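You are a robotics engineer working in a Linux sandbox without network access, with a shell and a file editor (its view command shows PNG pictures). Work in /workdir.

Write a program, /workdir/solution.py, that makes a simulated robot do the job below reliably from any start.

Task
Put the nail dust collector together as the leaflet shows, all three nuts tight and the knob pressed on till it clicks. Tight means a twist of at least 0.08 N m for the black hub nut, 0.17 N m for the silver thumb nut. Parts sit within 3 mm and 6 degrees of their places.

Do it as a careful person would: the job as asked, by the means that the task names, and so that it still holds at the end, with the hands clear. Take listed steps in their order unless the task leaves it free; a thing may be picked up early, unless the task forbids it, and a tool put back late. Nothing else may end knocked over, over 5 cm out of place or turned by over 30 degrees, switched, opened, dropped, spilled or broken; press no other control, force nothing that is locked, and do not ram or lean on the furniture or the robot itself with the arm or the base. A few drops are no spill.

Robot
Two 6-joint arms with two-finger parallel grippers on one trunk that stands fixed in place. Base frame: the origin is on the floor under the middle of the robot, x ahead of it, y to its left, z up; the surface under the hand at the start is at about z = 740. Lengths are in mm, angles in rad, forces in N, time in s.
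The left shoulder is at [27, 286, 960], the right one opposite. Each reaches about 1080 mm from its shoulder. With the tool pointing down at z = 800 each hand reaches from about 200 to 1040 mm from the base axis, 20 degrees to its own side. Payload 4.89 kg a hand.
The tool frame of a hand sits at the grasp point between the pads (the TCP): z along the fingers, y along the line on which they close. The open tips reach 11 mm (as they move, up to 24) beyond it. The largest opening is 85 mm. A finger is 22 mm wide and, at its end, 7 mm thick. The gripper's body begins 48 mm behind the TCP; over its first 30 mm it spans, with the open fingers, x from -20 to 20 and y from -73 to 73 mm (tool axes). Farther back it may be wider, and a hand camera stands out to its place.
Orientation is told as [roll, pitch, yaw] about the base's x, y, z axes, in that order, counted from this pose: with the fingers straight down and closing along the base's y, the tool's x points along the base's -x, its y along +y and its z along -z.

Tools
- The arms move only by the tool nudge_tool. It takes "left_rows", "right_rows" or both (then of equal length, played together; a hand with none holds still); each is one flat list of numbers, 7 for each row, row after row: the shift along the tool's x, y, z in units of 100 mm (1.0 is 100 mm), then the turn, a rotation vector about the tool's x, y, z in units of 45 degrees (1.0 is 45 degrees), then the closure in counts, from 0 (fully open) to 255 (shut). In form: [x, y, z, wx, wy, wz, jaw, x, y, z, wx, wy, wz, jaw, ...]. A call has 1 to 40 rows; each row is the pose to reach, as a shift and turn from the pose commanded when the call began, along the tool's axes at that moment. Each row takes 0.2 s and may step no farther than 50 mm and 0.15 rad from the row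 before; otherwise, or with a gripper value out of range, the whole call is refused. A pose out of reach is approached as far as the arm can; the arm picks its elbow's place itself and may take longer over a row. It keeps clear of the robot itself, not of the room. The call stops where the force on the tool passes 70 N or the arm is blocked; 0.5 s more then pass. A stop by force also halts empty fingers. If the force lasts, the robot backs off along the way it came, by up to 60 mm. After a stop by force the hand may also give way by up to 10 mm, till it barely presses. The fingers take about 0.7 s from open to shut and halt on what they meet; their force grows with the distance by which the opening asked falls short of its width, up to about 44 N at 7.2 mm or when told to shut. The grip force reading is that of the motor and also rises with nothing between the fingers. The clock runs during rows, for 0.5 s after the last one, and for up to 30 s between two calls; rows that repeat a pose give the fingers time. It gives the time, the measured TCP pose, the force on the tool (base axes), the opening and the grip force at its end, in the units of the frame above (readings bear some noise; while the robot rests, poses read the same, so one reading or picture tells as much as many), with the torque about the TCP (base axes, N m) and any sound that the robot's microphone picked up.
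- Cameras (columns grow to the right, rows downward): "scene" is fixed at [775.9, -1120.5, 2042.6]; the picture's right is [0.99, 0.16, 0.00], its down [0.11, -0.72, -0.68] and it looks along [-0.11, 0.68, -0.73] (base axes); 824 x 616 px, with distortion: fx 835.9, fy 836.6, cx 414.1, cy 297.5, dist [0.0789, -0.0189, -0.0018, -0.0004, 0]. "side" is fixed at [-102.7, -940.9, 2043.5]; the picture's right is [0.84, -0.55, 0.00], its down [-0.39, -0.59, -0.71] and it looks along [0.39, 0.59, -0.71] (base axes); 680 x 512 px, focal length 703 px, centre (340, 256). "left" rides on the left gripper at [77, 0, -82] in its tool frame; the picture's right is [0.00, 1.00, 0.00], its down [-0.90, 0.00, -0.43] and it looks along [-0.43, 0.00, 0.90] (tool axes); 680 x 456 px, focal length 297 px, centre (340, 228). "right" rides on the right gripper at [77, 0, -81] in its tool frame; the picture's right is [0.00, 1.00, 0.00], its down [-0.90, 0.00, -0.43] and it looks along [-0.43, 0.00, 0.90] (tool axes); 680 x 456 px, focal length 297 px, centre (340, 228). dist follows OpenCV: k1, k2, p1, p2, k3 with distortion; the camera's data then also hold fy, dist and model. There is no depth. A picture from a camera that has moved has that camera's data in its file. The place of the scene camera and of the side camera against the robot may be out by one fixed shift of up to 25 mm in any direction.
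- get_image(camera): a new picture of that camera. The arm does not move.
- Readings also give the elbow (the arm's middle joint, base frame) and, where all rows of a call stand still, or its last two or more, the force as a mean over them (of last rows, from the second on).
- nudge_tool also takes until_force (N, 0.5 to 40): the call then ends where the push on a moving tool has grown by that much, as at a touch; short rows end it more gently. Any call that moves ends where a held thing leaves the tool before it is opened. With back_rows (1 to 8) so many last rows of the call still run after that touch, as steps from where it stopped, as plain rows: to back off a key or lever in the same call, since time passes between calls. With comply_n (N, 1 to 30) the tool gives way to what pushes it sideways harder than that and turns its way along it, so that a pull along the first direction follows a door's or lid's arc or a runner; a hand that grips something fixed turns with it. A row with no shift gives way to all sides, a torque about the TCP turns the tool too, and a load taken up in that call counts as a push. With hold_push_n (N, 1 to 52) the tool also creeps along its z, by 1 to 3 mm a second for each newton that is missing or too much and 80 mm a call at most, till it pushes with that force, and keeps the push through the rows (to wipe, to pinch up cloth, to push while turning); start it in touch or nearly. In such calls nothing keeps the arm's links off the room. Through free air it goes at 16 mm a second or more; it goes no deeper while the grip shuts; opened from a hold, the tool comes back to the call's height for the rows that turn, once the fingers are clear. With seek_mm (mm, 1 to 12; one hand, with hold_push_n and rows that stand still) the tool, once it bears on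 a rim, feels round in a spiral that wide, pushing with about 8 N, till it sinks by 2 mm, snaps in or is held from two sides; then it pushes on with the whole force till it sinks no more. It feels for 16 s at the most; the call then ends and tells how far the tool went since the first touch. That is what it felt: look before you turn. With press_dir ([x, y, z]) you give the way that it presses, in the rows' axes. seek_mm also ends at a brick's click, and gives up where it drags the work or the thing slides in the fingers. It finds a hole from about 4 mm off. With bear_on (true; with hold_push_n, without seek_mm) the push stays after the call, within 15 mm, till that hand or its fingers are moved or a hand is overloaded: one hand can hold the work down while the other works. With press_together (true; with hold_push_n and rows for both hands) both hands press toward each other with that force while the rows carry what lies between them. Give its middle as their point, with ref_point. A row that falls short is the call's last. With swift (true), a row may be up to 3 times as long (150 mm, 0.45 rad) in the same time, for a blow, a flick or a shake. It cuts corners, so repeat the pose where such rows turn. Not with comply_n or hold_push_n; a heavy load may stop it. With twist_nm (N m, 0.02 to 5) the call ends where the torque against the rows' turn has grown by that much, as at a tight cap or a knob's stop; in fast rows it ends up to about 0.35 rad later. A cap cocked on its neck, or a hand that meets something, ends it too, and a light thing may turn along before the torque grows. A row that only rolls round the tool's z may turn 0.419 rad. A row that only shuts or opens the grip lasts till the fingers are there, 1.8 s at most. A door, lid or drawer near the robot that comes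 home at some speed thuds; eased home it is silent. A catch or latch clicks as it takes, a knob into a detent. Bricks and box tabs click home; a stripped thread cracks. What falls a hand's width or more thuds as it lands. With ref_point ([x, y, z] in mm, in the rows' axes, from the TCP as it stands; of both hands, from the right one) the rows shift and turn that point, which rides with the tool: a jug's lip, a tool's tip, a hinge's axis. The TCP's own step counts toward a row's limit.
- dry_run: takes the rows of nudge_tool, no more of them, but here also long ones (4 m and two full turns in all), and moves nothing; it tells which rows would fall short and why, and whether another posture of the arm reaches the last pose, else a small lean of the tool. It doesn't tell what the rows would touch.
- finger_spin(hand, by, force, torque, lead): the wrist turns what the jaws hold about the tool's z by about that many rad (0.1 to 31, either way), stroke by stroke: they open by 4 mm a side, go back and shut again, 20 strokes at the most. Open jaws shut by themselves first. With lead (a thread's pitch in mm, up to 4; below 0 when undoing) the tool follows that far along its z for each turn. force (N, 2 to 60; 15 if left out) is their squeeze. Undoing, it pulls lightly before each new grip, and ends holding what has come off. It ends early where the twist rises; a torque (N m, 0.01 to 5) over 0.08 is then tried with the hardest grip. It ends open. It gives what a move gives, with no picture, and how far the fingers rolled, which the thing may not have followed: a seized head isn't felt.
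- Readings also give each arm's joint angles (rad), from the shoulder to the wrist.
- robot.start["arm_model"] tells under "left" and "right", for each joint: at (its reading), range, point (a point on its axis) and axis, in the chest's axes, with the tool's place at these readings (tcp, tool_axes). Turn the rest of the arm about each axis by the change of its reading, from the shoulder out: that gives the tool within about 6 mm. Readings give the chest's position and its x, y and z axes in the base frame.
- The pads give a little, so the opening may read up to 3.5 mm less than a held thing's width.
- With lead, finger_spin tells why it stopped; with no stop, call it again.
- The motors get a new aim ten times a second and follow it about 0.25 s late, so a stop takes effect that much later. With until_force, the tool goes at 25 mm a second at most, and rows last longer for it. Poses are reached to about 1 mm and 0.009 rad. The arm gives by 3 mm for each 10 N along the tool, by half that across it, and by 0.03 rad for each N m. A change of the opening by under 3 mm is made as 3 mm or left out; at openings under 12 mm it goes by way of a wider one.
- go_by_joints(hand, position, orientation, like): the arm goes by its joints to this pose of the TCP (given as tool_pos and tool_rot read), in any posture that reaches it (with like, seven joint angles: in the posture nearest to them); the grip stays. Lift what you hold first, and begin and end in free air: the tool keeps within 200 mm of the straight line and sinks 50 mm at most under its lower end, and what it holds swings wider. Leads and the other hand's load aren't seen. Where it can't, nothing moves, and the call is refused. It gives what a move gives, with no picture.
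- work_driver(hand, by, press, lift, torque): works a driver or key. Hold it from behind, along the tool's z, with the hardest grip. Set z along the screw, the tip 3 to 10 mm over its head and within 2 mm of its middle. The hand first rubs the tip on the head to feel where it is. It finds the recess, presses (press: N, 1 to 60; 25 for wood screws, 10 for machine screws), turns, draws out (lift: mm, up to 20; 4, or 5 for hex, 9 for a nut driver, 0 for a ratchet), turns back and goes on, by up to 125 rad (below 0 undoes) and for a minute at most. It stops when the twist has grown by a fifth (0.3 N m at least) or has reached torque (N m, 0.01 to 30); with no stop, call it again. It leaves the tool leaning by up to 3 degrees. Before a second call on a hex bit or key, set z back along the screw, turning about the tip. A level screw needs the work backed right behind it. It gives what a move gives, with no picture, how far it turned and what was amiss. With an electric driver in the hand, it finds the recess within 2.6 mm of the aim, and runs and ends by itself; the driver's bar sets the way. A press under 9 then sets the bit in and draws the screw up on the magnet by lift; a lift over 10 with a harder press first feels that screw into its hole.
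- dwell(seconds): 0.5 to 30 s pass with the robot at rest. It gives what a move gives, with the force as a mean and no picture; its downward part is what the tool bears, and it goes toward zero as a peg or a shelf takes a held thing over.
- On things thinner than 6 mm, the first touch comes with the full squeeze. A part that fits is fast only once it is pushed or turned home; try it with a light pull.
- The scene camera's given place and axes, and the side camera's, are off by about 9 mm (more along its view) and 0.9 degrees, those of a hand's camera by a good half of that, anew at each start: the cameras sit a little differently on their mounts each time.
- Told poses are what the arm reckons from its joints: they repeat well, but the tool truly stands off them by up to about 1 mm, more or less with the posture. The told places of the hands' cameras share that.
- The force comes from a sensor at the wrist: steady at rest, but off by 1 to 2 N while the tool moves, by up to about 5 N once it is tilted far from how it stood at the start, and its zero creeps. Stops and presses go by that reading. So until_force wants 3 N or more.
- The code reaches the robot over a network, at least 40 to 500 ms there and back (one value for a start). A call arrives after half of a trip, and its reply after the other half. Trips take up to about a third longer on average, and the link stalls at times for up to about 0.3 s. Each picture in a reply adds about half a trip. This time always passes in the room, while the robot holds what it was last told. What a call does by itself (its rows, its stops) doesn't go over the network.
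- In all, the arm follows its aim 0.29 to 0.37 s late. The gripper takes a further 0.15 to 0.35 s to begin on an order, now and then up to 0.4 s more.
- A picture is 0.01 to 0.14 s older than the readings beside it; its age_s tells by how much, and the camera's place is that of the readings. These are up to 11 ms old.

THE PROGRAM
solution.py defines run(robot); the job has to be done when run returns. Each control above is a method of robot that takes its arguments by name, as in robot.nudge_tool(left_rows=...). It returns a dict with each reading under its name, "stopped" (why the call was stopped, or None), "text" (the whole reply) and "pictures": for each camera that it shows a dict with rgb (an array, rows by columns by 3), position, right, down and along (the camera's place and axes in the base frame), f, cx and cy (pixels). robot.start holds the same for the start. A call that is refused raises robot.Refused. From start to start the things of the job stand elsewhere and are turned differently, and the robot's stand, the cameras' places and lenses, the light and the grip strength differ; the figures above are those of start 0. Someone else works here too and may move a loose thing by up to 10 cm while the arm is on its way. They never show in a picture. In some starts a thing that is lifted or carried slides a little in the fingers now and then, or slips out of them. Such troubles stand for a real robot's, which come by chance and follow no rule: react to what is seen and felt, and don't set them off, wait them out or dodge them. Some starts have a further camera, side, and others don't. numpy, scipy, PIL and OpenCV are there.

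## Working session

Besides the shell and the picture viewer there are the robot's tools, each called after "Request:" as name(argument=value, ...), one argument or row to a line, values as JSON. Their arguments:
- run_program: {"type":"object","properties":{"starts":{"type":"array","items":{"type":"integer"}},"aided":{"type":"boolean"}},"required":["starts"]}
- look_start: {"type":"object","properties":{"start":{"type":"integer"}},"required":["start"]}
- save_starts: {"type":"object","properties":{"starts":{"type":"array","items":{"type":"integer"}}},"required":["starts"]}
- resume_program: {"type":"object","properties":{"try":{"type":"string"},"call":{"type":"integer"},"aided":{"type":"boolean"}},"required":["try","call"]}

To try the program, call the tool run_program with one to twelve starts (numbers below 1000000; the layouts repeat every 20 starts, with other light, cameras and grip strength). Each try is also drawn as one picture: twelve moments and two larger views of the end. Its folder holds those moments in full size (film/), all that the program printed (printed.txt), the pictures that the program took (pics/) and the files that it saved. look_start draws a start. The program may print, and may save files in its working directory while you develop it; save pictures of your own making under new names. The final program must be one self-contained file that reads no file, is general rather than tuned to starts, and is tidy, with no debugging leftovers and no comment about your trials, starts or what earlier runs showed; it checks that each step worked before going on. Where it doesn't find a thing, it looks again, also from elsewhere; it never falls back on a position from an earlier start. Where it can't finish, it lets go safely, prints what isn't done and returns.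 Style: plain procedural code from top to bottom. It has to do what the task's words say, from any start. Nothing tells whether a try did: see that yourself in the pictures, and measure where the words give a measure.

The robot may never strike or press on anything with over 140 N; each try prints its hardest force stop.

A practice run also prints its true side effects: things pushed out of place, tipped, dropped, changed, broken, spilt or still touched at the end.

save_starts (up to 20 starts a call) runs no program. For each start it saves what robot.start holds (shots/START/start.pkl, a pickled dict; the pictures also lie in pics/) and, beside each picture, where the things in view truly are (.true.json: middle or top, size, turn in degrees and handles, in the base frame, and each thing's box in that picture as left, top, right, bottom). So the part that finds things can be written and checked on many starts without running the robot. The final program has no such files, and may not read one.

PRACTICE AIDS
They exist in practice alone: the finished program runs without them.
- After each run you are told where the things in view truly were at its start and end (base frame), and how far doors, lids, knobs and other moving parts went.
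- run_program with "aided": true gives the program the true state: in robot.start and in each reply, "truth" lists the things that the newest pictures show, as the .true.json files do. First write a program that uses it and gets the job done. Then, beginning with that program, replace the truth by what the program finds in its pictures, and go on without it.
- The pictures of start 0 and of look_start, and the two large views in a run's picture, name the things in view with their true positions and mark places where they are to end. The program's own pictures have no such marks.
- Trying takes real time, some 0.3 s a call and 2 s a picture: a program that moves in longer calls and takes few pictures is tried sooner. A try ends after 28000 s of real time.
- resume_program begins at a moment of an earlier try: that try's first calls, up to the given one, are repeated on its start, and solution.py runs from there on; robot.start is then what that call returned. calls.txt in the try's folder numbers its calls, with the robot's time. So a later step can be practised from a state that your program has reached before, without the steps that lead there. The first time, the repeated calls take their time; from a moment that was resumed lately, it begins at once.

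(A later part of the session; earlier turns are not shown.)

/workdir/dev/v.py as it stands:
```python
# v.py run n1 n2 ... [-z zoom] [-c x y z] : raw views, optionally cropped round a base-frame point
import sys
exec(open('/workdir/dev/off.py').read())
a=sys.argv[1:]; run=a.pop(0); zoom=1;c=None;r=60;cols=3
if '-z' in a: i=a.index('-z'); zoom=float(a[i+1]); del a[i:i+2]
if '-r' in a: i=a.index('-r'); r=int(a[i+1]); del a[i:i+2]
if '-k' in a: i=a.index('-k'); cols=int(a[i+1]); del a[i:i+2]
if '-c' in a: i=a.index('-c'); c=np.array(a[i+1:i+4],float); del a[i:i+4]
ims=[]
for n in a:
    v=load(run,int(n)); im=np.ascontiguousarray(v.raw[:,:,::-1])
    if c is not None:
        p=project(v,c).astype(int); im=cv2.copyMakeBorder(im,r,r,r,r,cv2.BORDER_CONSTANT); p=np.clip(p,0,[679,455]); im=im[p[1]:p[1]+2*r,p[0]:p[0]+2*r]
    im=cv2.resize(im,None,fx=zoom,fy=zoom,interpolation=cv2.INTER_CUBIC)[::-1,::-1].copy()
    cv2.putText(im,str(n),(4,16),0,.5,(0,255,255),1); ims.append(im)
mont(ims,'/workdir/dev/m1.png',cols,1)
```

```bash
cd /workdir && cat > dev/k.sh <<'E'
#!/bin/bash
# k.sh run from to : key lines only
f=$(ls -d /workdir/runs/*$1 | tail -1)/log.txt
awk -v a=${2:-0} -v b=${3:-9999} '/^  #/{n=substr($1,2)+0} n>=a && n<=b {
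 if ($0 ~ /TRUE/) { t=$0; sub(/.*look [a-z]+ /,"",t); gsub(/\.0/,"",t); if (t!=last) print "#" n, t; last=t }
 else if ($0 ~ /stopped|heard/) print
 else if ($0 !~ /^  #|^sighting|^guess|^housing|^calib|^ |^level/) print n, $0 }' $f | sed -e "s/'//g; s/the force on the tool changed by as much as was asked; the commanded pose now lies on the row.*/TOUCH/; s/(right hand)//; s/(left hand)//; s/  */ /g; s/\[ /[/g; s/ \]/]/g; s/, /,/g; s/; the commanded.*//" | cut -c1-${4:-170}
E
chmod +x dev/k.sh; dev/k.sh 1011 24 135; echo; dev/k.sh 1008 24 150
```

```text
#24 TRUE [599,38,784] yaw -94 tilt 0
24 STEP motor 24
#26 TRUE [545,-123,768] yaw -90 tilt 0
30 three views [545.27 -122.25 748.5] yaw 0.2 tilt 0.4 0.89
30 grip: blocked 0 (min 0) lift 0.0 in-hand pitch 0.00 [545.16 -122.29 774.77] yaw 0.2 tilt 180.0 0.00
35 taken [-0.11 0. 27.42] seen [-0.03 -0.07 26.3] px 2.8 [545.08 -122.28 749.07] yaw 0.5 tilt 5.1 0.67
37 DROP 2 of 8
39 PRINT motor: it slipped out of the fingers
#44 TRUE [572,-88,758] yaw 88 tilt 104
48 hunt [519.16 -25.97 793.92] 0.61 free 1.00 [516.65 -29.92 795.07] yaw 176.5 tilt 178.2 0.44
48 hunt [665.16 -41.97 793.92] 0.59 free 0.67 [669.34 -39.17 787.03] yaw -93.4 tilt 127.4 0.52
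48 hunt [645.16 -39.97 805.92] 0.50 free 1.00 [650.19 -43.6 802.99] yaw -179.4 tilt 158.3 0.43
48 hunt [617.16 36.03 757.92] 0.46 free 1.00 [624.11 37.59 756.53] yaw 178.3 tilt 171.8 0.73
48 hunt [613.16 36.03 769.92] 0.37 free 1.00 [615.44 34.82 768.77] yaw -1.5 tilt 164.4 0.64
48 hunt [613.16 24.03 763.92] 0.30 free 1.00 [615.3 29.76 768.23] yaw 178.1 tilt 165.0 0.60
48 hunt [629.16 40.03 757.92] 0.28 free 1.00 [624.05 37.35 756.68] yaw -1.5 tilt 170.8 0.74
48 hunt [573.16 -31.97 793.92] 0.27 free 0.83 [572.95 -33.38 794.72] yaw 176.6 tilt 178.2 0.50
52 three views [626.27 38.44 749.27] yaw -1.6 tilt 164.5 0.71
56 five views [625.27 38.2 750.73] yaw -93.9 tilt 158.8 0.63
56 grip: blocked 64 (min 60) lift 0.0 in-hand pitch -2.26 [636.32 42.66 757.03] yaw 22.0 tilt 150.8 147.88
 #59 t124.1 r 21r until_force=5 p[636.4 42.7 778.4] y22 e[0. 0. 21.4] F[0.7,-0.2,3.4] Mz0.03 g52.0/0.1 stopped in row 19 : TOUCH
59 PRINT motor: the fingers met something on their way to the motor
69 hunt [665.27 -37.8 793.92] 0.58 free 0.71 [669.85 -46.03 794.67] yaw 176.7 tilt 178.7 0.47
69 hunt [683.27 -61.8 769.92] 0.57 free 0.71 [680.39 -59.29 763.22] yaw 39.0 tilt 68.4 0.37
69 hunt [673.27 108.2 793.92] 0.54 free 0.67 [676.59 114.41 787.67] yaw -90.8 tilt 129.7 0.51
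69 hunt [619.27 40.2 757.92] 0.44 free 1.00 [624.74 37.98 755.04] yaw 175.8 tilt 171.5 0.77
69 hunt [615.27 32.2 769.92] 0.33 free 1.00 [617.46 33.71 768.08] yaw -1.4 tilt 157.4 0.68
69 hunt [527.27 28.2 793.92] 0.32 free 0.96 [527.97 27.54 794.17] yaw 89.1 tilt 165.5 0.48
69 hunt [531.27 104.2 793.92] 0.31 free 0.75 [532.74 101.59 790.63] yaw -3.1 tilt 132.5 0.64
69 hunt [615.27 28.2 757.92] 0.30 free 1.00 [618.56 35.18 755.41] yaw 175.1 tilt 155.9 0.71
69 three views [625.54 37.79 748.06] yaw 177.7 tilt 171.2 0.80
73 five views [625.64 37.82 748.64] yaw 178.0 tilt 170.6 0.69
73 grip: blocked 51 (min 51) lift 0.0 in-hand pitch 2.83 [627.55 41.37 756.44] yaw -118.3 tilt 171.8 123.71
 #76 t178.3 l 21r until_force=5 p[627.6 40.9 775.5] y-118 e[0. -0.4 19.] F[-0.3,0.0,2.3] Mz0.02 g52.4/0.6 stopped in row 20 : TOUCH
76 PRINT motor: the fingers met something on their way to the motor
85 three views [625.44 37.92 747.78] yaw 177.6 tilt 170.9 0.77
89 five views [625.77 38. 748.79] yaw -2.6 tilt 169.3 0.68
89 grip: blocked 53 (min 53) lift 0.0 in-hand pitch 3.14 [625.3 36.68 756.52] yaw -109.5 tilt 169.5 129.43
 #93 t214.1 l 21r until_force=5 p[625.8 36.4 775.7] y-109 e[0.5 -0.2 19.1] F[-0.3,-0.8,1.4] Mz0.01 g52.4/0.8 stopped in row 20 : TOUCH
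93 PRINT motor: the fingers met something on their way to the motor
102 three views [625.31 37.88 748.16] yaw -2.8 tilt 171.9 0.80
106 five views [625.54 37.76 748.6] yaw -2.0 tilt 170.5 0.65
106 grip: blocked 51 (min 51) lift 0.0 in-hand pitch -2.79 [627.71 41.97 756.3] yaw 62.7 tilt 169.5 125.45
 #109 t245.2 l 21r until_force=5 p[627.9 41.5 775.9] y63 e[0.2 -0.4 19.6] F[-0.3,0.5,2.1] Mz0.05 g52.4/0.3 stopped in row 20 : TOUCH
109 PRINT motor: the fingers met something on their way to the motor
118 hunt [665.54 -38.24 793.92] 0.59 free 0.71 [670.09 -46. 794.16] yaw 176.7 tilt 178.0 0.49
118 hunt [683.54 -62.24 769.92] 0.57 free 0.71 [679.22 -59.37 762.82] yaw 34.7 tilt 68.7 0.39
118 hunt [673.54 107.76 793.92] 0.55 free 0.67 [676.74 114.5 787.47] yaw -91.1 tilt 130.0 0.52
118 hunt [619.54 39.76 757.92] 0.44 free 1.00 [618.83 38.4 756.3] yaw 176.0 tilt 171.4 0.74
118 hunt [615.54 43.76 769.92] 0.34 free 1.00 [618.12 37.49 763.3] yaw 176.7 tilt 175.8 0.71
118 hunt [615.54 27.76 763.92] 0.31 free 1.00 [617.77 29.75 762.52] yaw -1.3 tilt 154.0 0.66
118 hunt [527.54 27.76 793.92] 0.31 free 1.00 [525.91 29.83 792.09] yaw 178.0 tilt 153.5 0.54
118 hunt [531.54 103.76 793.92] 0.29 free 0.75 [533.48 101.2 789.6] yaw 4.4 tilt 127.3 0.59
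122 three views [533.26 108.36 794.72] yaw 177.7 tilt 172.6 0.56
126 five views [533.41 108.24 794.63] yaw 177.2 tilt 173.7 0.57
134 three views [856.62 265.12 737.39] yaw 3.4 tilt 27.7 0.36

#24 TRUE [645,61,784] yaw 177 tilt 0
24 STEP motor 24
#26 TRUE [653,-179,768] yaw 175 tilt 0
30 three views [653.98 -179.28 748.21] yaw 85.3 tilt 0.6 0.91
30 grip: blocked 0 (min 0) lift 0.0 in-hand pitch 0.00 [653.89 -179.22 775.54] yaw -4.6 tilt 180.0 0.08
#35 TRUE [653,-178,769] yaw 176 tilt 0
35 taken [0.66 0. 26.88] seen [0.54 0.11 26.84] px 1.0 [654.36 -178.6 748.72] yaw 85.6 tilt 1.5 0.85
37 DROP 3 of 9
 #38 t76.1 r 6r p[648.3 -37.4 873.3] y-3 e[0. 0.5 0.4] F[0.2,-0.2,0.6] Mz0.01 g51.1/0.0 heard: thud
39 PRINT motor: it slipped out of the fingers
#44 TRUE [659,-64,764] yaw 169 tilt 12
52 three views [659.34 -68.45 744.78] yaw 79.3 tilt 11.3 0.87
56 five views [659.41 -68.42 744.72] yaw 79.2 tilt 11.4 0.88
56 grip: blocked 2 (min 0) lift 0.0 in-hand pitch 0.00 [660.18 -63.17 771.05] yaw 79.2 tilt 168.6 5.38
61 taken [-0.44 0. 27.1] seen [-0.75 0.05 26.99] px 0.6 [659.5 -67.53 744.81] yaw 79.4 tilt 10.3 0.92
63 DROP 2 of 11
65 PRINT motor: it slipped out of the fingers
#70 TRUE [651,-96,761] yaw -162 tilt 123
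74 hunt [567.02 -9.58 794.69] 0.51 free 1.00 [571.9 -13.92 799.74] yaw 87.5 tilt 157.1 0.47
74 hunt [567.02 -7.58 818.69] 0.39 free 1.00 [566.8 -12.03 828.01] yaw 87.1 tilt 168.6 0.38
74 hunt [565.02 14.42 794.69] 0.39 free 1.00 [564.14 13.02 793.1] yaw -87.0 tilt 156.3 0.47
74 hunt [637.02 32.42 758.69] 0.47 free 1.00 [643.49 34.09 752.55] yaw -93.1 tilt 163.5 0.71
74 hunt [633.02 32.42 770.69] 0.35 free 1.00 [636.76 26.8 770.05] yaw -1.3 tilt 152.7 0.63
74 hunt [637.02 20.42 764.69] 0.30 free 1.00 [637.45 30.23 762.45] yaw 176.6 tilt 164.4 0.66
74 hunt [649.02 28.42 758.69] 0.27 free 1.00 [643.78 33.44 754.54] yaw 177.8 tilt 172.8 0.75
74 hunt [701.02 -7.58 764.69] 0.23 free 0.75 [704.87 -9.47 762.83] yaw -91.9 tilt 144.0 0.44
78 three views [645.13 34.11 746.7] yaw -1.5 tilt 164.6 0.67
82 five views [645.07 33.99 749.1] yaw -1.5 tilt 167.8 0.59
88 three views [652.03 -93.23 763.35] yaw 122.9 tilt 70.3 0.42
92 five views [659.93 -93.1 762.42] yaw 110.6 tilt 125.0 0.34
115 hunt [562.06 -8.08 794.69] 0.58 free 0.83 [561.65 -9.9 789.28] yaw 175.8 tilt 132.2 0.42
115 hunt [710.06 -14.08 794.69] 0.52 free 0.58 [710.16 -11.58 793.29] yaw -92.8 tilt 138.0 0.41
115 hunt [578.06 137.92 794.69] 0.51 free 0.75 [575.94 138.16 788.48] yaw -1.1 tilt 130.6 0.44
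115 hunt [636.06 33.92 758.69] 0.49 free 1.00 [642.44 33.69 753.5] yaw -92.7 tilt 163.0 0.68
115 hunt [636.06 37.92 770.69] 0.37 free 1.00 [636.67 33.66 766.17] yaw 177.5 tilt 176.5 0.66
115 hunt [648.06 37.92 758.69] 0.33 free 1.00 [643.75 33.16 751.74] yaw 178.0 tilt 176.5 0.84
115 hunt [632.06 25.92 770.69] 0.30 free 1.00 [636.38 29.35 766.93] yaw -1.8 tilt 159.8 0.58
115 hunt [704.06 121.92 794.69] 0.27 free 0.54 [706.46 126.68 790.84] yaw -93.7 tilt 125.1 0.66
119 three views [643.84 33.45 750.82] yaw 177.3 tilt 178.5 0.74
123 five views [643.94 33.44 750.74] yaw 177.2 tilt 179.1 0.65
123 grip: blocked 69 (min 61) lift 5.4 in-hand pitch 2.69 [636.39 35.04 762.11] yaw -12.0 tilt 153.1 158.92
 #126 t282.3 l 20r until_force=5 p[636.5 34.5 777.2] y-12 e[0.1 -0.6 15.1] F[-1.0,-1.4,1.0] Mz0.09 g52.4/0.6 stopped in row 19 : TOUCH
126 PRINT motor: the fingers met something on their way to the motor
135 hunt [565.94 -8.56 794.69] 0.57 free 1.00 [562.25 -14.53 775.61] yaw 177.0 tilt 16.8 0.55
135 hunt [711.94 -14.56 794.69] 0.55 free 0.71 [712.49 -10.43 790.74] yaw -92.6 tilt 137.2 0.46
135 hunt [737.94 -20.56 764.69] 0.45 free 0.67 [721.09 -21.94 774.69] yaw -92.3 tilt 94.3 0.61
135 hunt [637.94 35.44 758.69] 0.46 free 1.00 [644.16 33.3 737.13] yaw 177.3 tilt 1.8 0.64
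135 hunt [633.94 35.44 770.69] 0.38 free 1.00 [636.82 32.85 766.42] yaw 177.3 tilt 178.1 0.60
135 hunt [633.94 23.44 764.69] 0.34 free 1.00 [636.65 26.93 761.24] yaw -1.8 tilt 163.2 0.65
135 hunt [705.94 71.44 764.69] 0.27 free 0.79 [708.68 71.72 765.49] yaw 176.1 tilt 166.3 0.52
135 hunt [633.94 127.44 794.69] 0.26 free 0.83 [630.22 123.87 807.92] yaw 176.7 tilt 174.2 0.56
135 three views [643.94 33.09 749.79] yaw 176.9 tilt 174.8 0.67
139 five views [644. 33.45 750.53] yaw 176.9 tilt 178.3 0.64
139 grip: blocked 42 (min 42) lift 0.6 in-hand pitch -3.11 [644.18 33.23 759.] yaw -51.6 tilt 180.0 109.17
 #142 t335.7 l 21r until_force=5 p[644.6 32.9 775.1] y-52 e[0.4 -0.4 16.1] F[-0.2,-0.6,1.0] Mz0.02 g52.4/0.0 stopped in row 20 : TOUCH
142 PRINT motor: the fingers met something on their way to the motor
```

```bash
cd /workdir && python3 dev/v.py 009_start1011 44 46 48 -c 572 -88 758 -z 3 -r 80 -k 3 && cp dev/m1.png dev/m2.png && python3 dev/v.py 009_start1008 70 84 86 88 90 92 -c 651 -96 761 -z 3 -r 70 -k 3 && python3 - <<'E'
import cv2,numpy as np
a,b=cv2.imread('/workdir/dev/m2.png'),cv2.imread('/workdir/dev/m1.png'); w=max(a.shape[1],b.shape[1])
cv2.imwrite('/workdir/dev/m1.png',np.vstack([cv2.copyMakeBorder(x,0,0,0,w-x.shape[1],0) for x in (a,b)]))
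E
```

```text
(no output)
```

View /workdir/dev/m1.png

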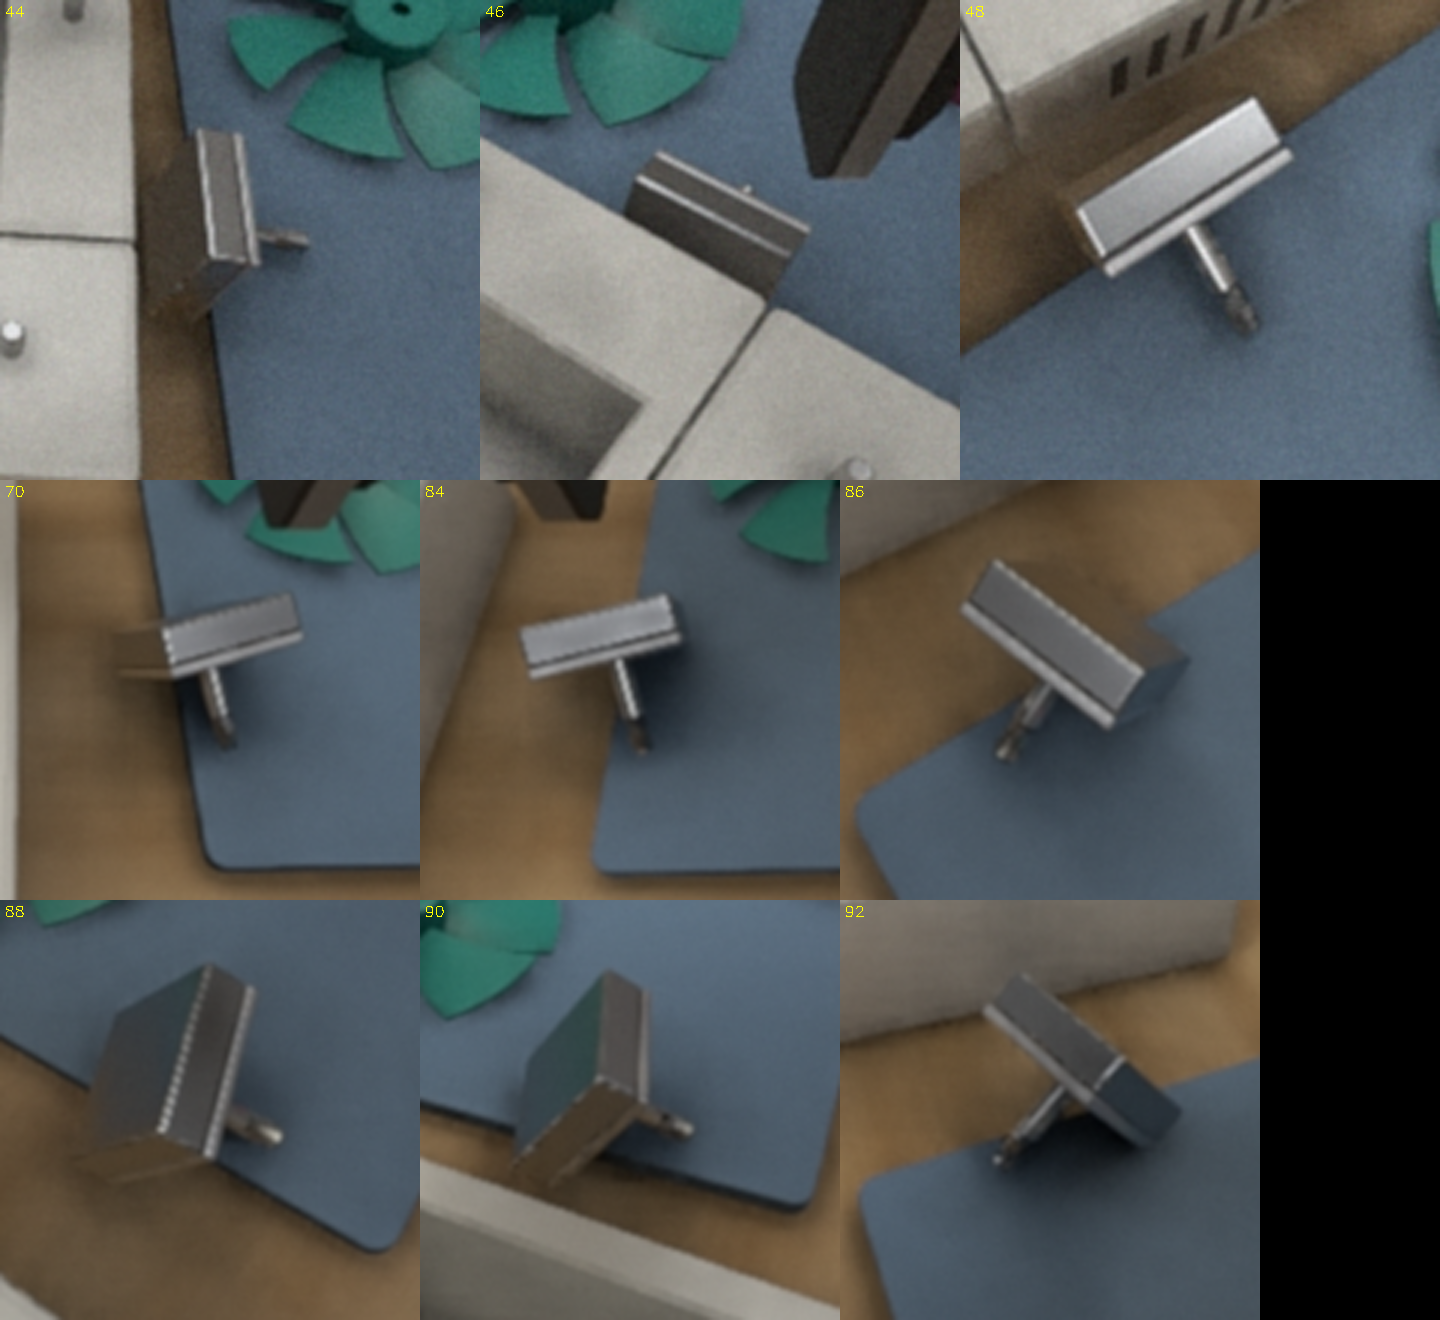

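```bash
cd /workdir && grep -c 'left the tool' runs/009*/log.txt | tr '\n' ' '; echo; for r in runs/009*; do echo "$r drops $(grep -c '^DROP' $r/log.txt) slipped $(grep -c 'PRINT.*slipped' $r/log.txt) slid $(grep -c 'PRINT.*has slid' $r/log.txt)"; done; grep -h '^held' runs/009*/log.txt | awk '{print $3, $5, $NF}' | sort -n | tail -32 | tr '\n' '|'; echo; grep -h '^held' runs/009*/log.txt | wc -l;  dev/k.sh 1005 140 235 150 | grep -v hunt; echo; dev/k.sh 1007 24 300 150 | grep -v 'hunt\|taken\|held\|try\|confirm'
```

```text
runs/009_start1005/log.txt:0 runs/009_start1007/log.txt:0 runs/009_start1008/log.txt:0 runs/009_start1011/log.txt:0 runs/009_start2001/log.txt:0 runs/009_start2002/log.txt:0 runs/009_start2004/log.txt:0 runs/009_start2016/log.txt:0 runs/009_start3004/log.txt:0 runs/009_start3005/log.txt:0 runs/009_start3018/log.txt:0 runs/009_start3019/log.txt:0 
runs/009_start1005 drops 4 slipped 4 slid 0
runs/009_start1007 drops 6 slipped 6 slid 0
runs/009_start1008 drops 2 slipped 2 slid 0
runs/009_start1011 drops 1 slipped 1 slid 0
runs/009_start2001 drops 2 slipped 2 slid 1
runs/009_start2002 drops 5 slipped 5 slid 0
runs/009_start2004 drops 1 slipped 1 slid 0
runs/009_start2016 drops 5 slipped 5 slid 0
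runs/009_start3004 drops 4 slipped 4 slid 0
runs/009_start3005 drops 4 slipped 4 slid 0
runs/009_start3018 drops 3 slipped 3 slid 0
runs/009_start3019 drops 4 slipped 4 slid 5
0.1 0.84 0.81|0.1 0.95 0.93|0.2 0.92 0.92|0.2 0.93 0.95|0.2 0.95 0.98|0.2 0.95 0.98|0.2 0.98 0.98|0.3 0.85 0.93|0.3 0.85 1.00|0.3 0.92 0.96|0.3 0.98 0.95|0.3 0.98 0.98|0.4 0.75 0.73|0.4 0.90 0.93|0.4 0.93 0.95|0.5 0.90 0.98|0.7 0.83 0.87|0.7 0.83 0.93|0.7 0.97 0.90|0.8 0.70 0.81|1.1 0.81 0.80|1.4 0.97 0.97|1.9 0.93 0.87|2.1 0.77 0.43|2.8 0.93 1.00|3.9 0.90 0.58|4.3 0.98 1.00|4.5 0.98 0.98|5.4 0.98 0.95|
29
#140 TRUE [637,86,770] yaw -13 tilt 0
140 confirm [0.39 -0.98 22.47] yaw 0.0 tilt 1.4 0.79
140 PRINT fan: fitted
140 STEP hub nut 140
#143 TRUE [547,-304,751] yaw -5 tilt 90
147 three views [547.62 -297.46 751.42] yaw -2.4 tilt 89.4 0.79
151 five views [547.55 -297.41 751.37] yaw -2.1 tilt 89.1 0.81
151 grip: blocked 0 (min 0) lift 0.0 in-hand pitch 1.09 [546. -315.13 768.82] yaw 85.0 tilt 153.1 2.96
157 taken [-7.87 -0. 24.05] seen [-8.07 0.09 23.58] px 1.7 [547.75 -297.24 752.04] yaw -95.0 tilt 88.3 0.34
 #162 t362.4 r 25r until_force=4 p[570.5 -339.9 762.6] y0 e[-0.1 0.1 12.6] F[-0.5,-0.8,1.2] Mz0.02 g21.1/49.9 stopped in row 25 : TOUCH
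#167 TRUE [553,-340,746] yaw -77 tilt 0
171 three views [553.19 -339.88 740.44] yaw 179.7 tilt 1.8 0.82
171 grip: blocked 0 (min 0) lift 0.0 in-hand pitch 0.00 [553.55 -339.83 768.68] yaw -0.3 tilt 180.0 0.01
#176 TRUE [553,-340,747] yaw -77 tilt 0
176 taken [0.01 0. 28.28] seen [-0.27 0.09 28.12] px 1.5 [553.94 -340.11 740.16] yaw 179.7 tilt 1.2 0.74
178 DROP 17 of 18
180 PRINT hub nut: it slipped out of the fingers
#186 TRUE [648,134,774] yaw 51 tilt 170
194 three views [648.63 134.07 780.44] yaw 89.9 tilt 176.1 0.68
198 five views [648.75 133.97 780.24] yaw 89.9 tilt 175.2 0.68
198 grip: blocked 14 (min 14) lift 4.9 in-hand pitch 2.67 [651.23 142.42 793.43] yaw -109.9 tilt 153.1 50.37
 #202 t447.1 l 14r until_force=5 p[652.2 142. 818.4] y-110 e[0.9 -0.4 25.] F[1.0,-2.2,0.2] Mz-0.09 g34.3/0.1 stopped in row 11 : TOUCH
202 PRINT hub nut: the fingers met something on their way to the hub nut
211 three views [648.65 134.18 780.41] yaw 45.4 tilt 175.6 0.70
215 five views [648.87 134.25 780.13] yaw -180.0 tilt 174.5 0.67
215 grip: blocked 15 (min 15) lift 5.0 in-hand pitch -2.63 [648.48 143.73 793.14] yaw 88.6 tilt 150.8 54.77
 #218 t482.3 l 14r until_force=5 p[648.4 143.3 817.5] y89 e[-0.1 -0.5 24.4] F[0.6,-1.7,0.3] Mz-0.08 g34.6/0.0 stopped in row 11 : TOUCH
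218 PRINT hub nut: the fingers met something on their way to the hub nut
#223 TRUE [648,135,774] yaw 51 tilt 170
227 three views [648.56 134.58 780.24] yaw 89.9 tilt 175.0 0.70
231 five views [648.54 134.56 780.3] yaw 180.0 tilt 175.1 0.68
231 grip: blocked 17 (min 13) lift 7.7 in-hand pitch -2.14 [649.45 150.88 789.52] yaw 84.9 tilt 122.7 57.06
 #234 t517.0 l 15r until_force=5 p[649.9 150.4 810.7] y85 e[0.4 -0.5 21.2] F[1.7,-0.8,1.9] Mz-0.18 g34.3/0.4 stopped in row 13 : TOUCH
234 PRINT hub nut: the fingers met something on their way to the hub nut

#24 TRUE [737,171,784] yaw -86 tilt 0
24 STEP motor 24
#27 TRUE [577,-53,768] yaw -57 tilt 0
31 three views [576.19 -54.05 746.99] yaw 32.7 tilt 0.3 0.99
31 grip: blocked 0 (min 0) lift 0.0 in-hand pitch 0.00 [576.09 -54.01 774.65] yaw 32.6 tilt 180.0 0.57
#36 TRUE [577,-54,769] yaw -57 tilt 0
38 DROP 0 of 12
 #39 t73.0 l 3r p[623.4 2.6 870.8] y25 e[0.3 -0.1 -0.3] F[-0.1,0.0,-0.5] Mz0.02 g51.1/0.0 heard: thud
40 PRINT motor: it slipped out of the fingers
#45 TRUE [598,-28,768] yaw -61 tilt 0
53 three views [597.23 -28.77 747.24] yaw 28.5 tilt 0.2 0.99
53 grip: blocked 0 (min 0) lift 0.0 in-hand pitch 0.00 [597.22 -28.74 774.65] yaw 28.5 tilt 180.0 0.50
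#58 TRUE [598,-28,769] yaw -62 tilt 0
60 DROP 0 of 11
 #61 t107.6 l 3r p[643. 26.3 870.9] y22 e[0.1 0.1 -0.3] F[-0.5,-0.3,0.2] Mz0.01 g51.1/0.0 heard: thud
62 PRINT motor: it slipped out of the fingers
#67 TRUE [616,-7,768] yaw -61 tilt 0
75 three views [615.74 -7.58 747.04] yaw 28.7 tilt 0.4 0.99
75 grip: blocked 1 (min 0) lift 0.0 in-hand pitch 0.00 [615.73 -7.52 774.65] yaw -61.4 tilt 180.0 3.07
#80 TRUE [616,-7,769] yaw -61 tilt 0
#84 TRUE [765,173,867] yaw 4 tilt 0
#86 TRUE [763,172,786] yaw 4 tilt 0
 #88 t150.0 l 4r until_force=5 p[763.7 172.4 775.] y4 e[0. -0. 4.7] F[0.0,-0.1,0.6] Mz0.03 g40.1/43.9 stopped in row 4 : TOUCH
#93 TRUE [763,173,768] yaw 4 tilt 0
95 PRINT motor: fitted
95 STEP fan 95
#97 TRUE [692,-49,756] yaw -79 tilt 0
101 three views [691.8 -48.47 746.81] yaw 144.1 tilt 3.0 0.91
101 grip: blocked 47 (min 47) lift 0.0 in-hand pitch 0.00 [691.28 -48.77 781.7] yaw -58.4 tilt 180.0 95.02
108 DROP 7 of 10
110 PRINT fan: it slipped out of the fingers
#115 TRUE [756,136,802] yaw -38 tilt 43
123 three views [754.97 130.34 796.31] yaw -166.6 tilt 42.2 0.61
127 five views [755.13 130.54 795.76] yaw -166.9 tilt 40.9 0.58
127 grip: blocked 0 (min 0) lift 0.0 in-hand pitch 0.71 [754.83 139.38 826.37] yaw -88.1 tilt 180.0 1.89
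 #131 t223.2 l 7r until_force=5 p[755.1 139.8 829.] y-88 e[0.3 0.4 2.6] F[-0.1,0.3,0.7] Mz0.02 g42.7/0.2 stopped in row 7 : TOUCH
131 PRINT fan: the fingers met something on their way to the fan
#136 TRUE [756,136,802] yaw -37 tilt 43
144 three views [754.68 129.76 795.53] yaw -158.1 tilt 40.9 0.64
148 five views [755.25 129.95 793.81] yaw -158.7 tilt 37.6 0.59
148 grip: blocked 0 (min 0) lift 0.0 in-hand pitch -0.47 [755.53 141.91 824.57] yaw 88.6 tilt 169.5 1.99
 #152 t260.0 l 8r until_force=5 p[755.5 141.7 826.4] y89 e[0. -0.2 1.8] F[-0.4,-0.3,0.0] Mz0.02 g42.0/0.1 stopped in row 8 : TOUCH
#155 TRUE [757,136,802] yaw -33 tilt 43
 #160 t275.7 l 23r until_force=4 p[543.2 75.9 772.7] y0 e[0.4 -0.1 8.9] F[-0.2,-0.1,0.9] Mz0.03 g29.3/44.6 stopped in row 23 : TOUCH
#165 TRUE [556,76,748] yaw -132 tilt 0
169 three views [554.92 75.43 739.19] yaw 0.0 tilt 0.7 0.90
169 grip: blocked 56 (min 53) lift 0.0 in-hand pitch 0.00 [554.75 75.35 773.7] yaw 22.5 tilt 180.0 112.39
#174 TRUE [556,75,748] yaw -132 tilt 0
176 DROP 8 of 10
178 PRINT fan: it slipped out of the fingers
#183 TRUE [771,155,782] yaw 175 tilt 36
191 three views [771.16 159. 775.14] yaw 0.8 tilt 33.6 0.79
195 five views [771.37 158.6 774.59] yaw 0.8 tilt 33.5 0.74
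195 grip: blocked 0 (min 0) lift 0.0 in-hand pitch 0.58 [770.73 151.18 806.26] yaw 85.1 tilt 180.0 1.78
#200 TRUE [771,156,782] yaw 175 tilt 36
 #205 t351.5 l 23r until_force=4 p[565.4 75.1 772.2] y0 e[0.2 -0.9 10.5] F[0.2,0.4,0.3] Mz0.05 g30.0/45.0 stopped in row 23 : TOUCH
#210 TRUE [555,76,748] yaw 89 tilt 0
214 three views [554.79 74.71 739.14] yaw -0.3 tilt 2.3 0.90
214 grip: blocked 55 (min 53) lift 0.0 in-hand pitch 0.00 [554.31 74.6 773.7] yaw -45.3 tilt 180.0 110.79
#219 TRUE [555,75,748] yaw 89 tilt 0
#223 TRUE [763,172,854] yaw 135 tilt 0
#225 TRUE [763,172,809] yaw 135 tilt 0
 #227 t385.6 l 12r until_force=5 p[762.9 172.1 795.8] y-0 e[0.4 0.1 4.4] F[0.4,0.8,0.8] Mz0.02 g28.8/44.9 stopped in row 12 : TOUCH
#232 TRUE [763,173,770] yaw 135 tilt 0
234 PRINT fan: fitted
234 STEP hub nut 234
#236 TRUE [597,-108,754] yaw 101 tilt 0
240 three views [595.49 -108.5 747.51] yaw 179.5 tilt 2.9 0.84
240 grip: blocked 0 (min 0) lift 0.0 in-hand pitch 0.00 [595.95 -108.1 776.2] yaw -0.5 tilt 180.0 0.01
244 PRINT hub nut: the fingers shut to 0.0 mm
#249 TRUE [678,-83,754] yaw 102 tilt 0
257 three views [677.16 -83.19 748.06] yaw -44.2 tilt 4.4 0.83
257 grip: blocked 0 (min 0) lift 0.0 in-hand pitch 0.00 [677.68 -83.75 776.2] yaw 0.8 tilt 180.0 0.01
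#262 TRUE [678,-84,755] yaw 103 tilt 0
264 DROP 7 of 11
266 PRINT hub nut: it slipped out of the fingers
#271 TRUE [741,105,800] yaw 110 tilt 0
279 three views [739.41 104.16 793.81] yaw -44.2 tilt 4.1 0.76
283 five views [739.39 104. 793.81] yaw 179.3 tilt 3.5 0.76
283 grip: blocked 0 (min 0) lift 0.0 in-hand pitch 0.00 [740.05 103.96 822.52] yaw -0.7 tilt 180.0 0.01
#288 TRUE [740,104,800] yaw 109 tilt 0
290 DROP 2 of 3
292 PRINT hub nut: it slipped out of the fingers
#297 TRUE [763,173,791] yaw 102 tilt 0
```

```bash
cd /workdir && dev/k.sh 2001 24 135 190 | grep -v 'confirm'; echo; dev/k.sh 3019 24 270 190 | grep -v 'confirm'
```

```text
#24 TRUE [726,46,784] yaw -88 tilt 0
24 STEP filter 24
#27 TRUE [840,360,758] yaw -96 tilt 0
35 three views [839.34 360.38 748.23] yaw 84.1 tilt 0.1 0.84
35 grip: blocked 84 (min 84) lift 0.0 in-hand pitch 0.00 [839.31 360.39 782.88] yaw -6.0 tilt 180.0 168.10
#40 TRUE [840,361,758] yaw -96 tilt 0
40 taken [-0.04 0. 34.32] seen [-0.04 0.26 33.66] px 1.9 [839.3 360.86 748.72] yaw 84.1 tilt 0.2 0.84
42 DROP 0 of 13
 #43 t79.5 l 3r p[819.3 288.1 879.] y-4 e[-0. -0. -0.2] F[0.2,0.1,1.1] Mz0.0 g24.0/0.0 heard: thud
44 PRINT filter: it slipped out of the fingers
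#49 TRUE [838,353,758] yaw -96 tilt 0
57 three views [837.7 353.5 748.45] yaw 84.2 tilt 0.3 0.83
57 grip: blocked 84 (min 84) lift 0.0 in-hand pitch 0.00 [837.8 353.4 782.88] yaw -5.8 tilt 180.0 168.10
62 taken [0.25 0. 34.52] seen [0.29 0.15 33.78] px 1.5 [837.81 353.25 748.77] yaw 84.3 tilt 0.1 0.77
#66 TRUE [752,47,851] yaw -88 tilt 0
66 held px 2.1 was 0.77 now [0.64 -0.37 0.62] [-8.41 9.95 -2.26] [751.73 46.73 846.29] yaw 92.2 tilt 0.5 0.43
66 PRINT filter: it has slid in the fingers
 #70 t124.8 l 21r until_force=4 p[838. 352.9 787.1] y-6 e[0.2 -0.5 14.3] F[0.3,0.0,-0.1] Mz0.0 g12.0/47.4 stopped in row 21 : TOUCH
#78 TRUE [838,353,758] yaw -96 tilt 0
82 three views [837.65 353.05 748.05] yaw 84.2 tilt 0.3 0.81
82 grip: blocked 84 (min 84) lift 0.0 in-hand pitch 0.00 [837.79 352.97 782.88] yaw -5.8 tilt 180.0 168.10
87 taken [-0.49 0. 34.92] seen [-0.21 0.18 34.22] px 1.5 [837.55 352.72 748.79] yaw 84.2 tilt 0.2 0.81
#91 TRUE [753,47,856] yaw -88 tilt 0
91 held px 1.1 was 0.81 now [0.32 -0.08 -0.08] [-1.49 -4.13 -1.12] [752.48 47.2 847.37] yaw 92.3 tilt 0.3 0.80
 #93 t161.6 l 14r until_force=5 p[752. 46.6 829.3] y2 e[-0.2 -0.7 4.2] F[0.1,0.2,0.4] Mz0.05 g12.0/46.6 stopped in row 14 : TOUCH
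93 try 0.0 0.0 left 0.2 of 34.0 F [0. 0.3 1.2] [0.59 -0.17 54.2] yaw -180.0 tilt 0.2 0.00
#98 TRUE [752,47,804] yaw -88 tilt 0
100 PRINT filter: fitted
100 STEP grille 100
#102 TRUE [625,328,757] yaw -30 tilt 0
110 three views [625.3 328.1 748.43] yaw 150.3 tilt 0.2 0.93
110 grip: blocked 13 (min 9) lift 0.0 in-hand pitch 0.00 [625.28 328.27 779.88] yaw 60.2 tilt 180.0 27.05
115 taken [-0. 0. 32.22] seen [0.45 0.54 31.16] px 2.2 [625.08 328.12 749.23] yaw 150.0 tilt 0.3 0.92
117 DROP 5 of 13
119 PRINT grille: it slipped out of the fingers
#124 TRUE [675,217,793] yaw -59 tilt 23
128 hunt [703.1 195.1 776.23] 1.00 free 0.88 [702.88 210.54 758.1] yaw 112.2 tilt 31.6 0.41
132 three views [704.45 210.86 755.32] yaw 112.1 tilt 31.5 0.43

#24 TRUE [627,-5,784] yaw 99 tilt 0
24 STEP knob 24
#26 TRUE [574,-349,753] yaw 169 tilt 26
30 three views [574.75 -351.25 760.66] yaw 178.3 tilt 154.0 0.88
34 five views [573.95 -344.73 745.74] yaw -0.0 tilt 24.5 0.87
34 grip: blocked 0 (min 0) lift 0.0 in-hand pitch -0.43 [574.11 -349.49 773.9] yaw -88.0 tilt 180.0 1.75
#39 TRUE [575,-349,753] yaw 169 tilt 26
39 taken [4.42 0. 27.99] seen [4.27 -0.04 27.] px 2.2 [573.91 -344.76 747.14] yaw -88.1 tilt 25.4 0.73
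 #44 t90.7 r 23r until_force=4 p[595. -388.1 767.8] y0 e[0.6 -0.1 10.3] F[0.4,0.4,2.4] Mz-0.02 g25.2/50.8 stopped in row 23 : TOUCH
#49 TRUE [603,-388,748] yaw -104 tilt 0
53 three views [602.78 -387.2 739.99] yaw -90.0 tilt 0.3 0.88
53 grip: blocked 0 (min 0) lift 0.0 in-hand pitch 0.00 [602.81 -387.27 769.38] yaw 0.0 tilt 180.0 0.00
#58 TRUE [603,-387,749] yaw -104 tilt 0
58 taken [-0.16 0. 29.44] seen [-0.38 -0.12 29.43] px 1.0 [602.95 -387.15 740.67] yaw -90.0 tilt 1.2 0.81
60 DROP 17 of 19
62 PRINT knob: it slipped out of the fingers
#68 TRUE [681,42,802] yaw -99 tilt 0
72 hunt [680.2 41.91 806.19] 1.00 free 1.00 [681.25 41.98 794.15] yaw -89.8 tilt 1.2 0.95
72 hunt [684.2 39.91 794.19] 0.93 free 1.00 [681.23 41.99 794.13] yaw 44.9 tilt 1.3 0.95
72 hunt [674.2 43.91 818.19] 0.75 free 1.00 [681.74 41.62 796.91] yaw -134.7 tilt 3.8 0.53
76 three views [681.27 42.12 793.97] yaw 0.2 tilt 1.3 0.94
80 five views [681.24 42.13 793.84] yaw -0.0 tilt 1.1 0.95
80 grip: blocked 0 (min 0) lift 0.0 in-hand pitch 0.00 [681.44 42.19 822.87] yaw 45.0 tilt 180.0 0.79
#85 TRUE [681,42,803] yaw -99 tilt 0
85 taken [0.11 0. 29.18] seen [0.06 0.02 29.14] px 0.9 [681.65 42.15 793.98] yaw 0.1 tilt 1.1 0.92
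87 DROP 2 of 5
89 PRINT knob: it slipped out of the fingers
#94 TRUE [701,-12,800] yaw -20 tilt 90
98 hunt [704.16 -15.78 794.19] 0.85 free 0.92 [698.54 -20.51 800.3] yaw -20.1 tilt 90.6 0.83
98 hunt [698.16 -7.78 806.19] 0.79 free 0.92 [698.54 -20.51 800.3] yaw -20.1 tilt 90.6 0.83
98 hunt [692.16 -1.78 818.19] 0.53 free 1.00 [686.45 -14.69 820.59] yaw 152.9 tilt 90.0 0.56
102 three views [698.37 -19.32 800.45] yaw -22.8 tilt 90.1 0.81
106 five views [698.35 -19.3 800.1] yaw -27.2 tilt 90.1 0.86
106 grip: blocked 4 (min 0) lift 0.0 in-hand pitch 1.27 [703.92 -3.4 816.96] yaw -109.3 tilt 162.4 12.30
#112 TRUE [702,-13,800] yaw -22 tilt 90
112 taken [-10.54 0. 23.65] seen [-11.35 -0.22 23.29] px 1.7 [699.09 -20.74 800.35] yaw 69.6 tilt 91.3 0.97
 #117 t234.0 l 24r until_force=4 p[458.6 -20.4 772.3] y-0 e[0.2 -0.4 20.1] F[0.0,-1.1,-0.4] Mz-0.2 g25.5/50.9 stopped in row 22 : TOUCH
#123 TRUE [449,-21,748] yaw 70 tilt 0
127 three views [448.06 -20.4 740.13] yaw 0.0 tilt 1.4 0.90
127 grip: blocked 0 (min 0) lift 0.0 in-hand pitch 0.00 [448.25 -20.42 769.38] yaw 0.0 tilt 180.0 0.00
#132 TRUE [449,-21,749] yaw 70 tilt 0
132 taken [-0.31 0. 29.64] seen [-0.48 -0.11 29.48] px 1.0 [448.87 -20.35 740.54] yaw 0.1 tilt 0.6 0.95
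#136 TRUE [687,72,855] yaw 79 tilt 0
136 held px 0.2 was 0.95 now [0.1 -0. 0.09] [0.65 12.39 -0.01] [686.76 72.3 846.36] yaw 9.1 tilt 1.7 0.98
#138 TRUE [686,71,824] yaw 79 tilt 0
138 held px 0.2 was 0.95 now [0.17 -0.01 0.04] [0.25 13.67 -0.01] [685.5 71.29 815.51] yaw 9.1 tilt 1.8 0.98
 #140 t277.2 r 5r until_force=5 p[685.3 71.1 825.] y9 e[-0.1 0.1 4.2] F[0.2,-0.2,1.1] Mz-0.02 g25.5/50.7 stopped in row 5 : TOUCH
140 try 0.0 0.0 left 0.2 of 8.0 F [0.4 0. 0.5] [66.69 -97.8 55.2] yaw -89.9 tilt 0.2 0.00
 #144 t284.0 r 4r until_force=4 p[685.1 71.2 836.2] y9 e[-0.6 0.2 4.7] F[-0.4,-0.7,0.6] Mz-0.01 g0.0/38.9 stopped in row 4 : TOUCH
 #151 t291.4 r 1r p[685.3 70.9 835.2] y9 e[1.5 1. 16.5] F[-1.6,-2.4,29.9] Mz0.0 g0.0/41.1 heard: snap
#157 TRUE [686,71,803] yaw 79 tilt 0
159 PRINT knob: fitted
159 STEP pad 159
#161 TRUE [783,-215,764] yaw -90 tilt 0
165 three views [781.85 -214.51 747.88] yaw 90.2 tilt 1.4 0.91
165 grip: blocked 0 (min 0) lift 0.0 in-hand pitch 0.00 [781.97 -214.36 791.17] yaw -89.8 tilt 180.0 1.57
#171 TRUE [783,-215,765] yaw -90 tilt 0
171 taken [-0.31 0. 43.14] seen [0.17 -0.09 42.54] px 1.2 [782.74 -213.41 748.79] yaw 90.1 tilt 0.6 0.98
173 DROP 6 of 9
175 PRINT pad: it slipped out of the fingers
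#180 TRUE [720,-64,810] yaw -83 tilt 0
184 hunt [718.01 -66.45 818.19] 1.00 free 0.83 [720.07 -63.86 794.35] yaw 96.8 tilt 0.2 0.86
188 three views [719.33 -62.95 794.7] yaw 96.7 tilt 0.8 0.91
192 five views [719.27 -62.84 794.44] yaw 96.7 tilt 0.9 0.91
192 grip: blocked 0 (min 0) lift 0.0 in-hand pitch 0.00 [719.33 -62.77 837.86] yaw -83.1 tilt 180.0 1.45
#197 TRUE [720,-64,811] yaw -83 tilt 0
197 taken [0.07 0. 42.95] seen [-1.13 -0.1 43.75] px 1.5 [719.24 -63.61 794.42] yaw 96.9 tilt 0.3 1.00
199 DROP 2 of 2
201 PRINT pad: it slipped out of the fingers
#206 TRUE [699,-19,803] yaw -81 tilt 0
210 hunt [700.24 -18.55 806.19] 1.00 free 0.79 [696.16 -17.96 787.13] yaw 98.5 tilt 9.5 0.89
210 three views [696.2 -17.94 787.12] yaw 98.5 tilt 9.3 0.89
214 five views [696.49 -18.98 786.63] yaw 99.5 tilt 10.0 0.84
214 grip: blocked 0 (min 0) lift 0.0 in-hand pitch 0.00 [703.96 -18.34 828.95] yaw -80.5 tilt 170.0 1.41
219 PRINT pad: the fingers shut to 40.9 mm
#224 TRUE [701,-18,803] yaw -81 tilt 0
228 three views [700.43 -17.58 787.31] yaw 98.8 tilt 0.9 0.86
232 five views [696.8 -20.04 789.33] yaw 99.2 tilt 8.3 0.78
232 grip: blocked 0 (min 0) lift 0.0 in-hand pitch 0.00 [702.98 -19.36 831.86] yaw 99.2 tilt 171.7 1.73
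#238 TRUE [701,-18,804] yaw -81 tilt 0
238 taken [0.02 0. 43.54] seen [1.21 0.05 41.86] px 1.3 [697.33 -20.84 791.14] yaw 99.1 tilt 8.0 0.90
#243 TRUE [701,-20,859] yaw 99 tilt 4
243 held px 3.9 was 0.90 now [-0.23 -0.1 1.03] [11.66 47.66 8.9] [701.04 -17.4 847.08] yaw -81.6 tilt 3.5 0.58
243 PRINT pad: it has slid in the fingers
 #247 t479.6 r 23r until_force=4 p[697.8 -435.4 788.4] y-0 e[-0.2 0.6 14.7] F[0.1,-0.7,0.4] Mz-0.01 g39.2/47.4 stopped in row 22 : TOUCH
#255 TRUE [700,-436,756] yaw 180 tilt 0
259 three views [699.24 -435.01 739.26] yaw 179.8 tilt 1.1 0.89
259 grip: blocked 0 (min 0) lift 0.0 in-hand pitch 0.00 [699.16 -435.34 783.17] yaw -0.2 tilt 180.0 0.00
#264 TRUE [700,-436,757] yaw 180 tilt 0
264 taken [0.59 0. 42.64] seen [0.79 -0.17 42.33] px 0.6 [699.07 -435.39 740.89] yaw 179.8 tilt 0.2 0.98
#268 TRUE [701,-19,860] yaw 99 tilt 0
268 held px 4.3 was 0.98 now [0.66 0. 2.] [-0.01 -8.11 -3.71] [700.06 -17.38 844.21] yaw 99.4 tilt 0.5 1.00
268 PRINT pad: it has slid in the fingers
```

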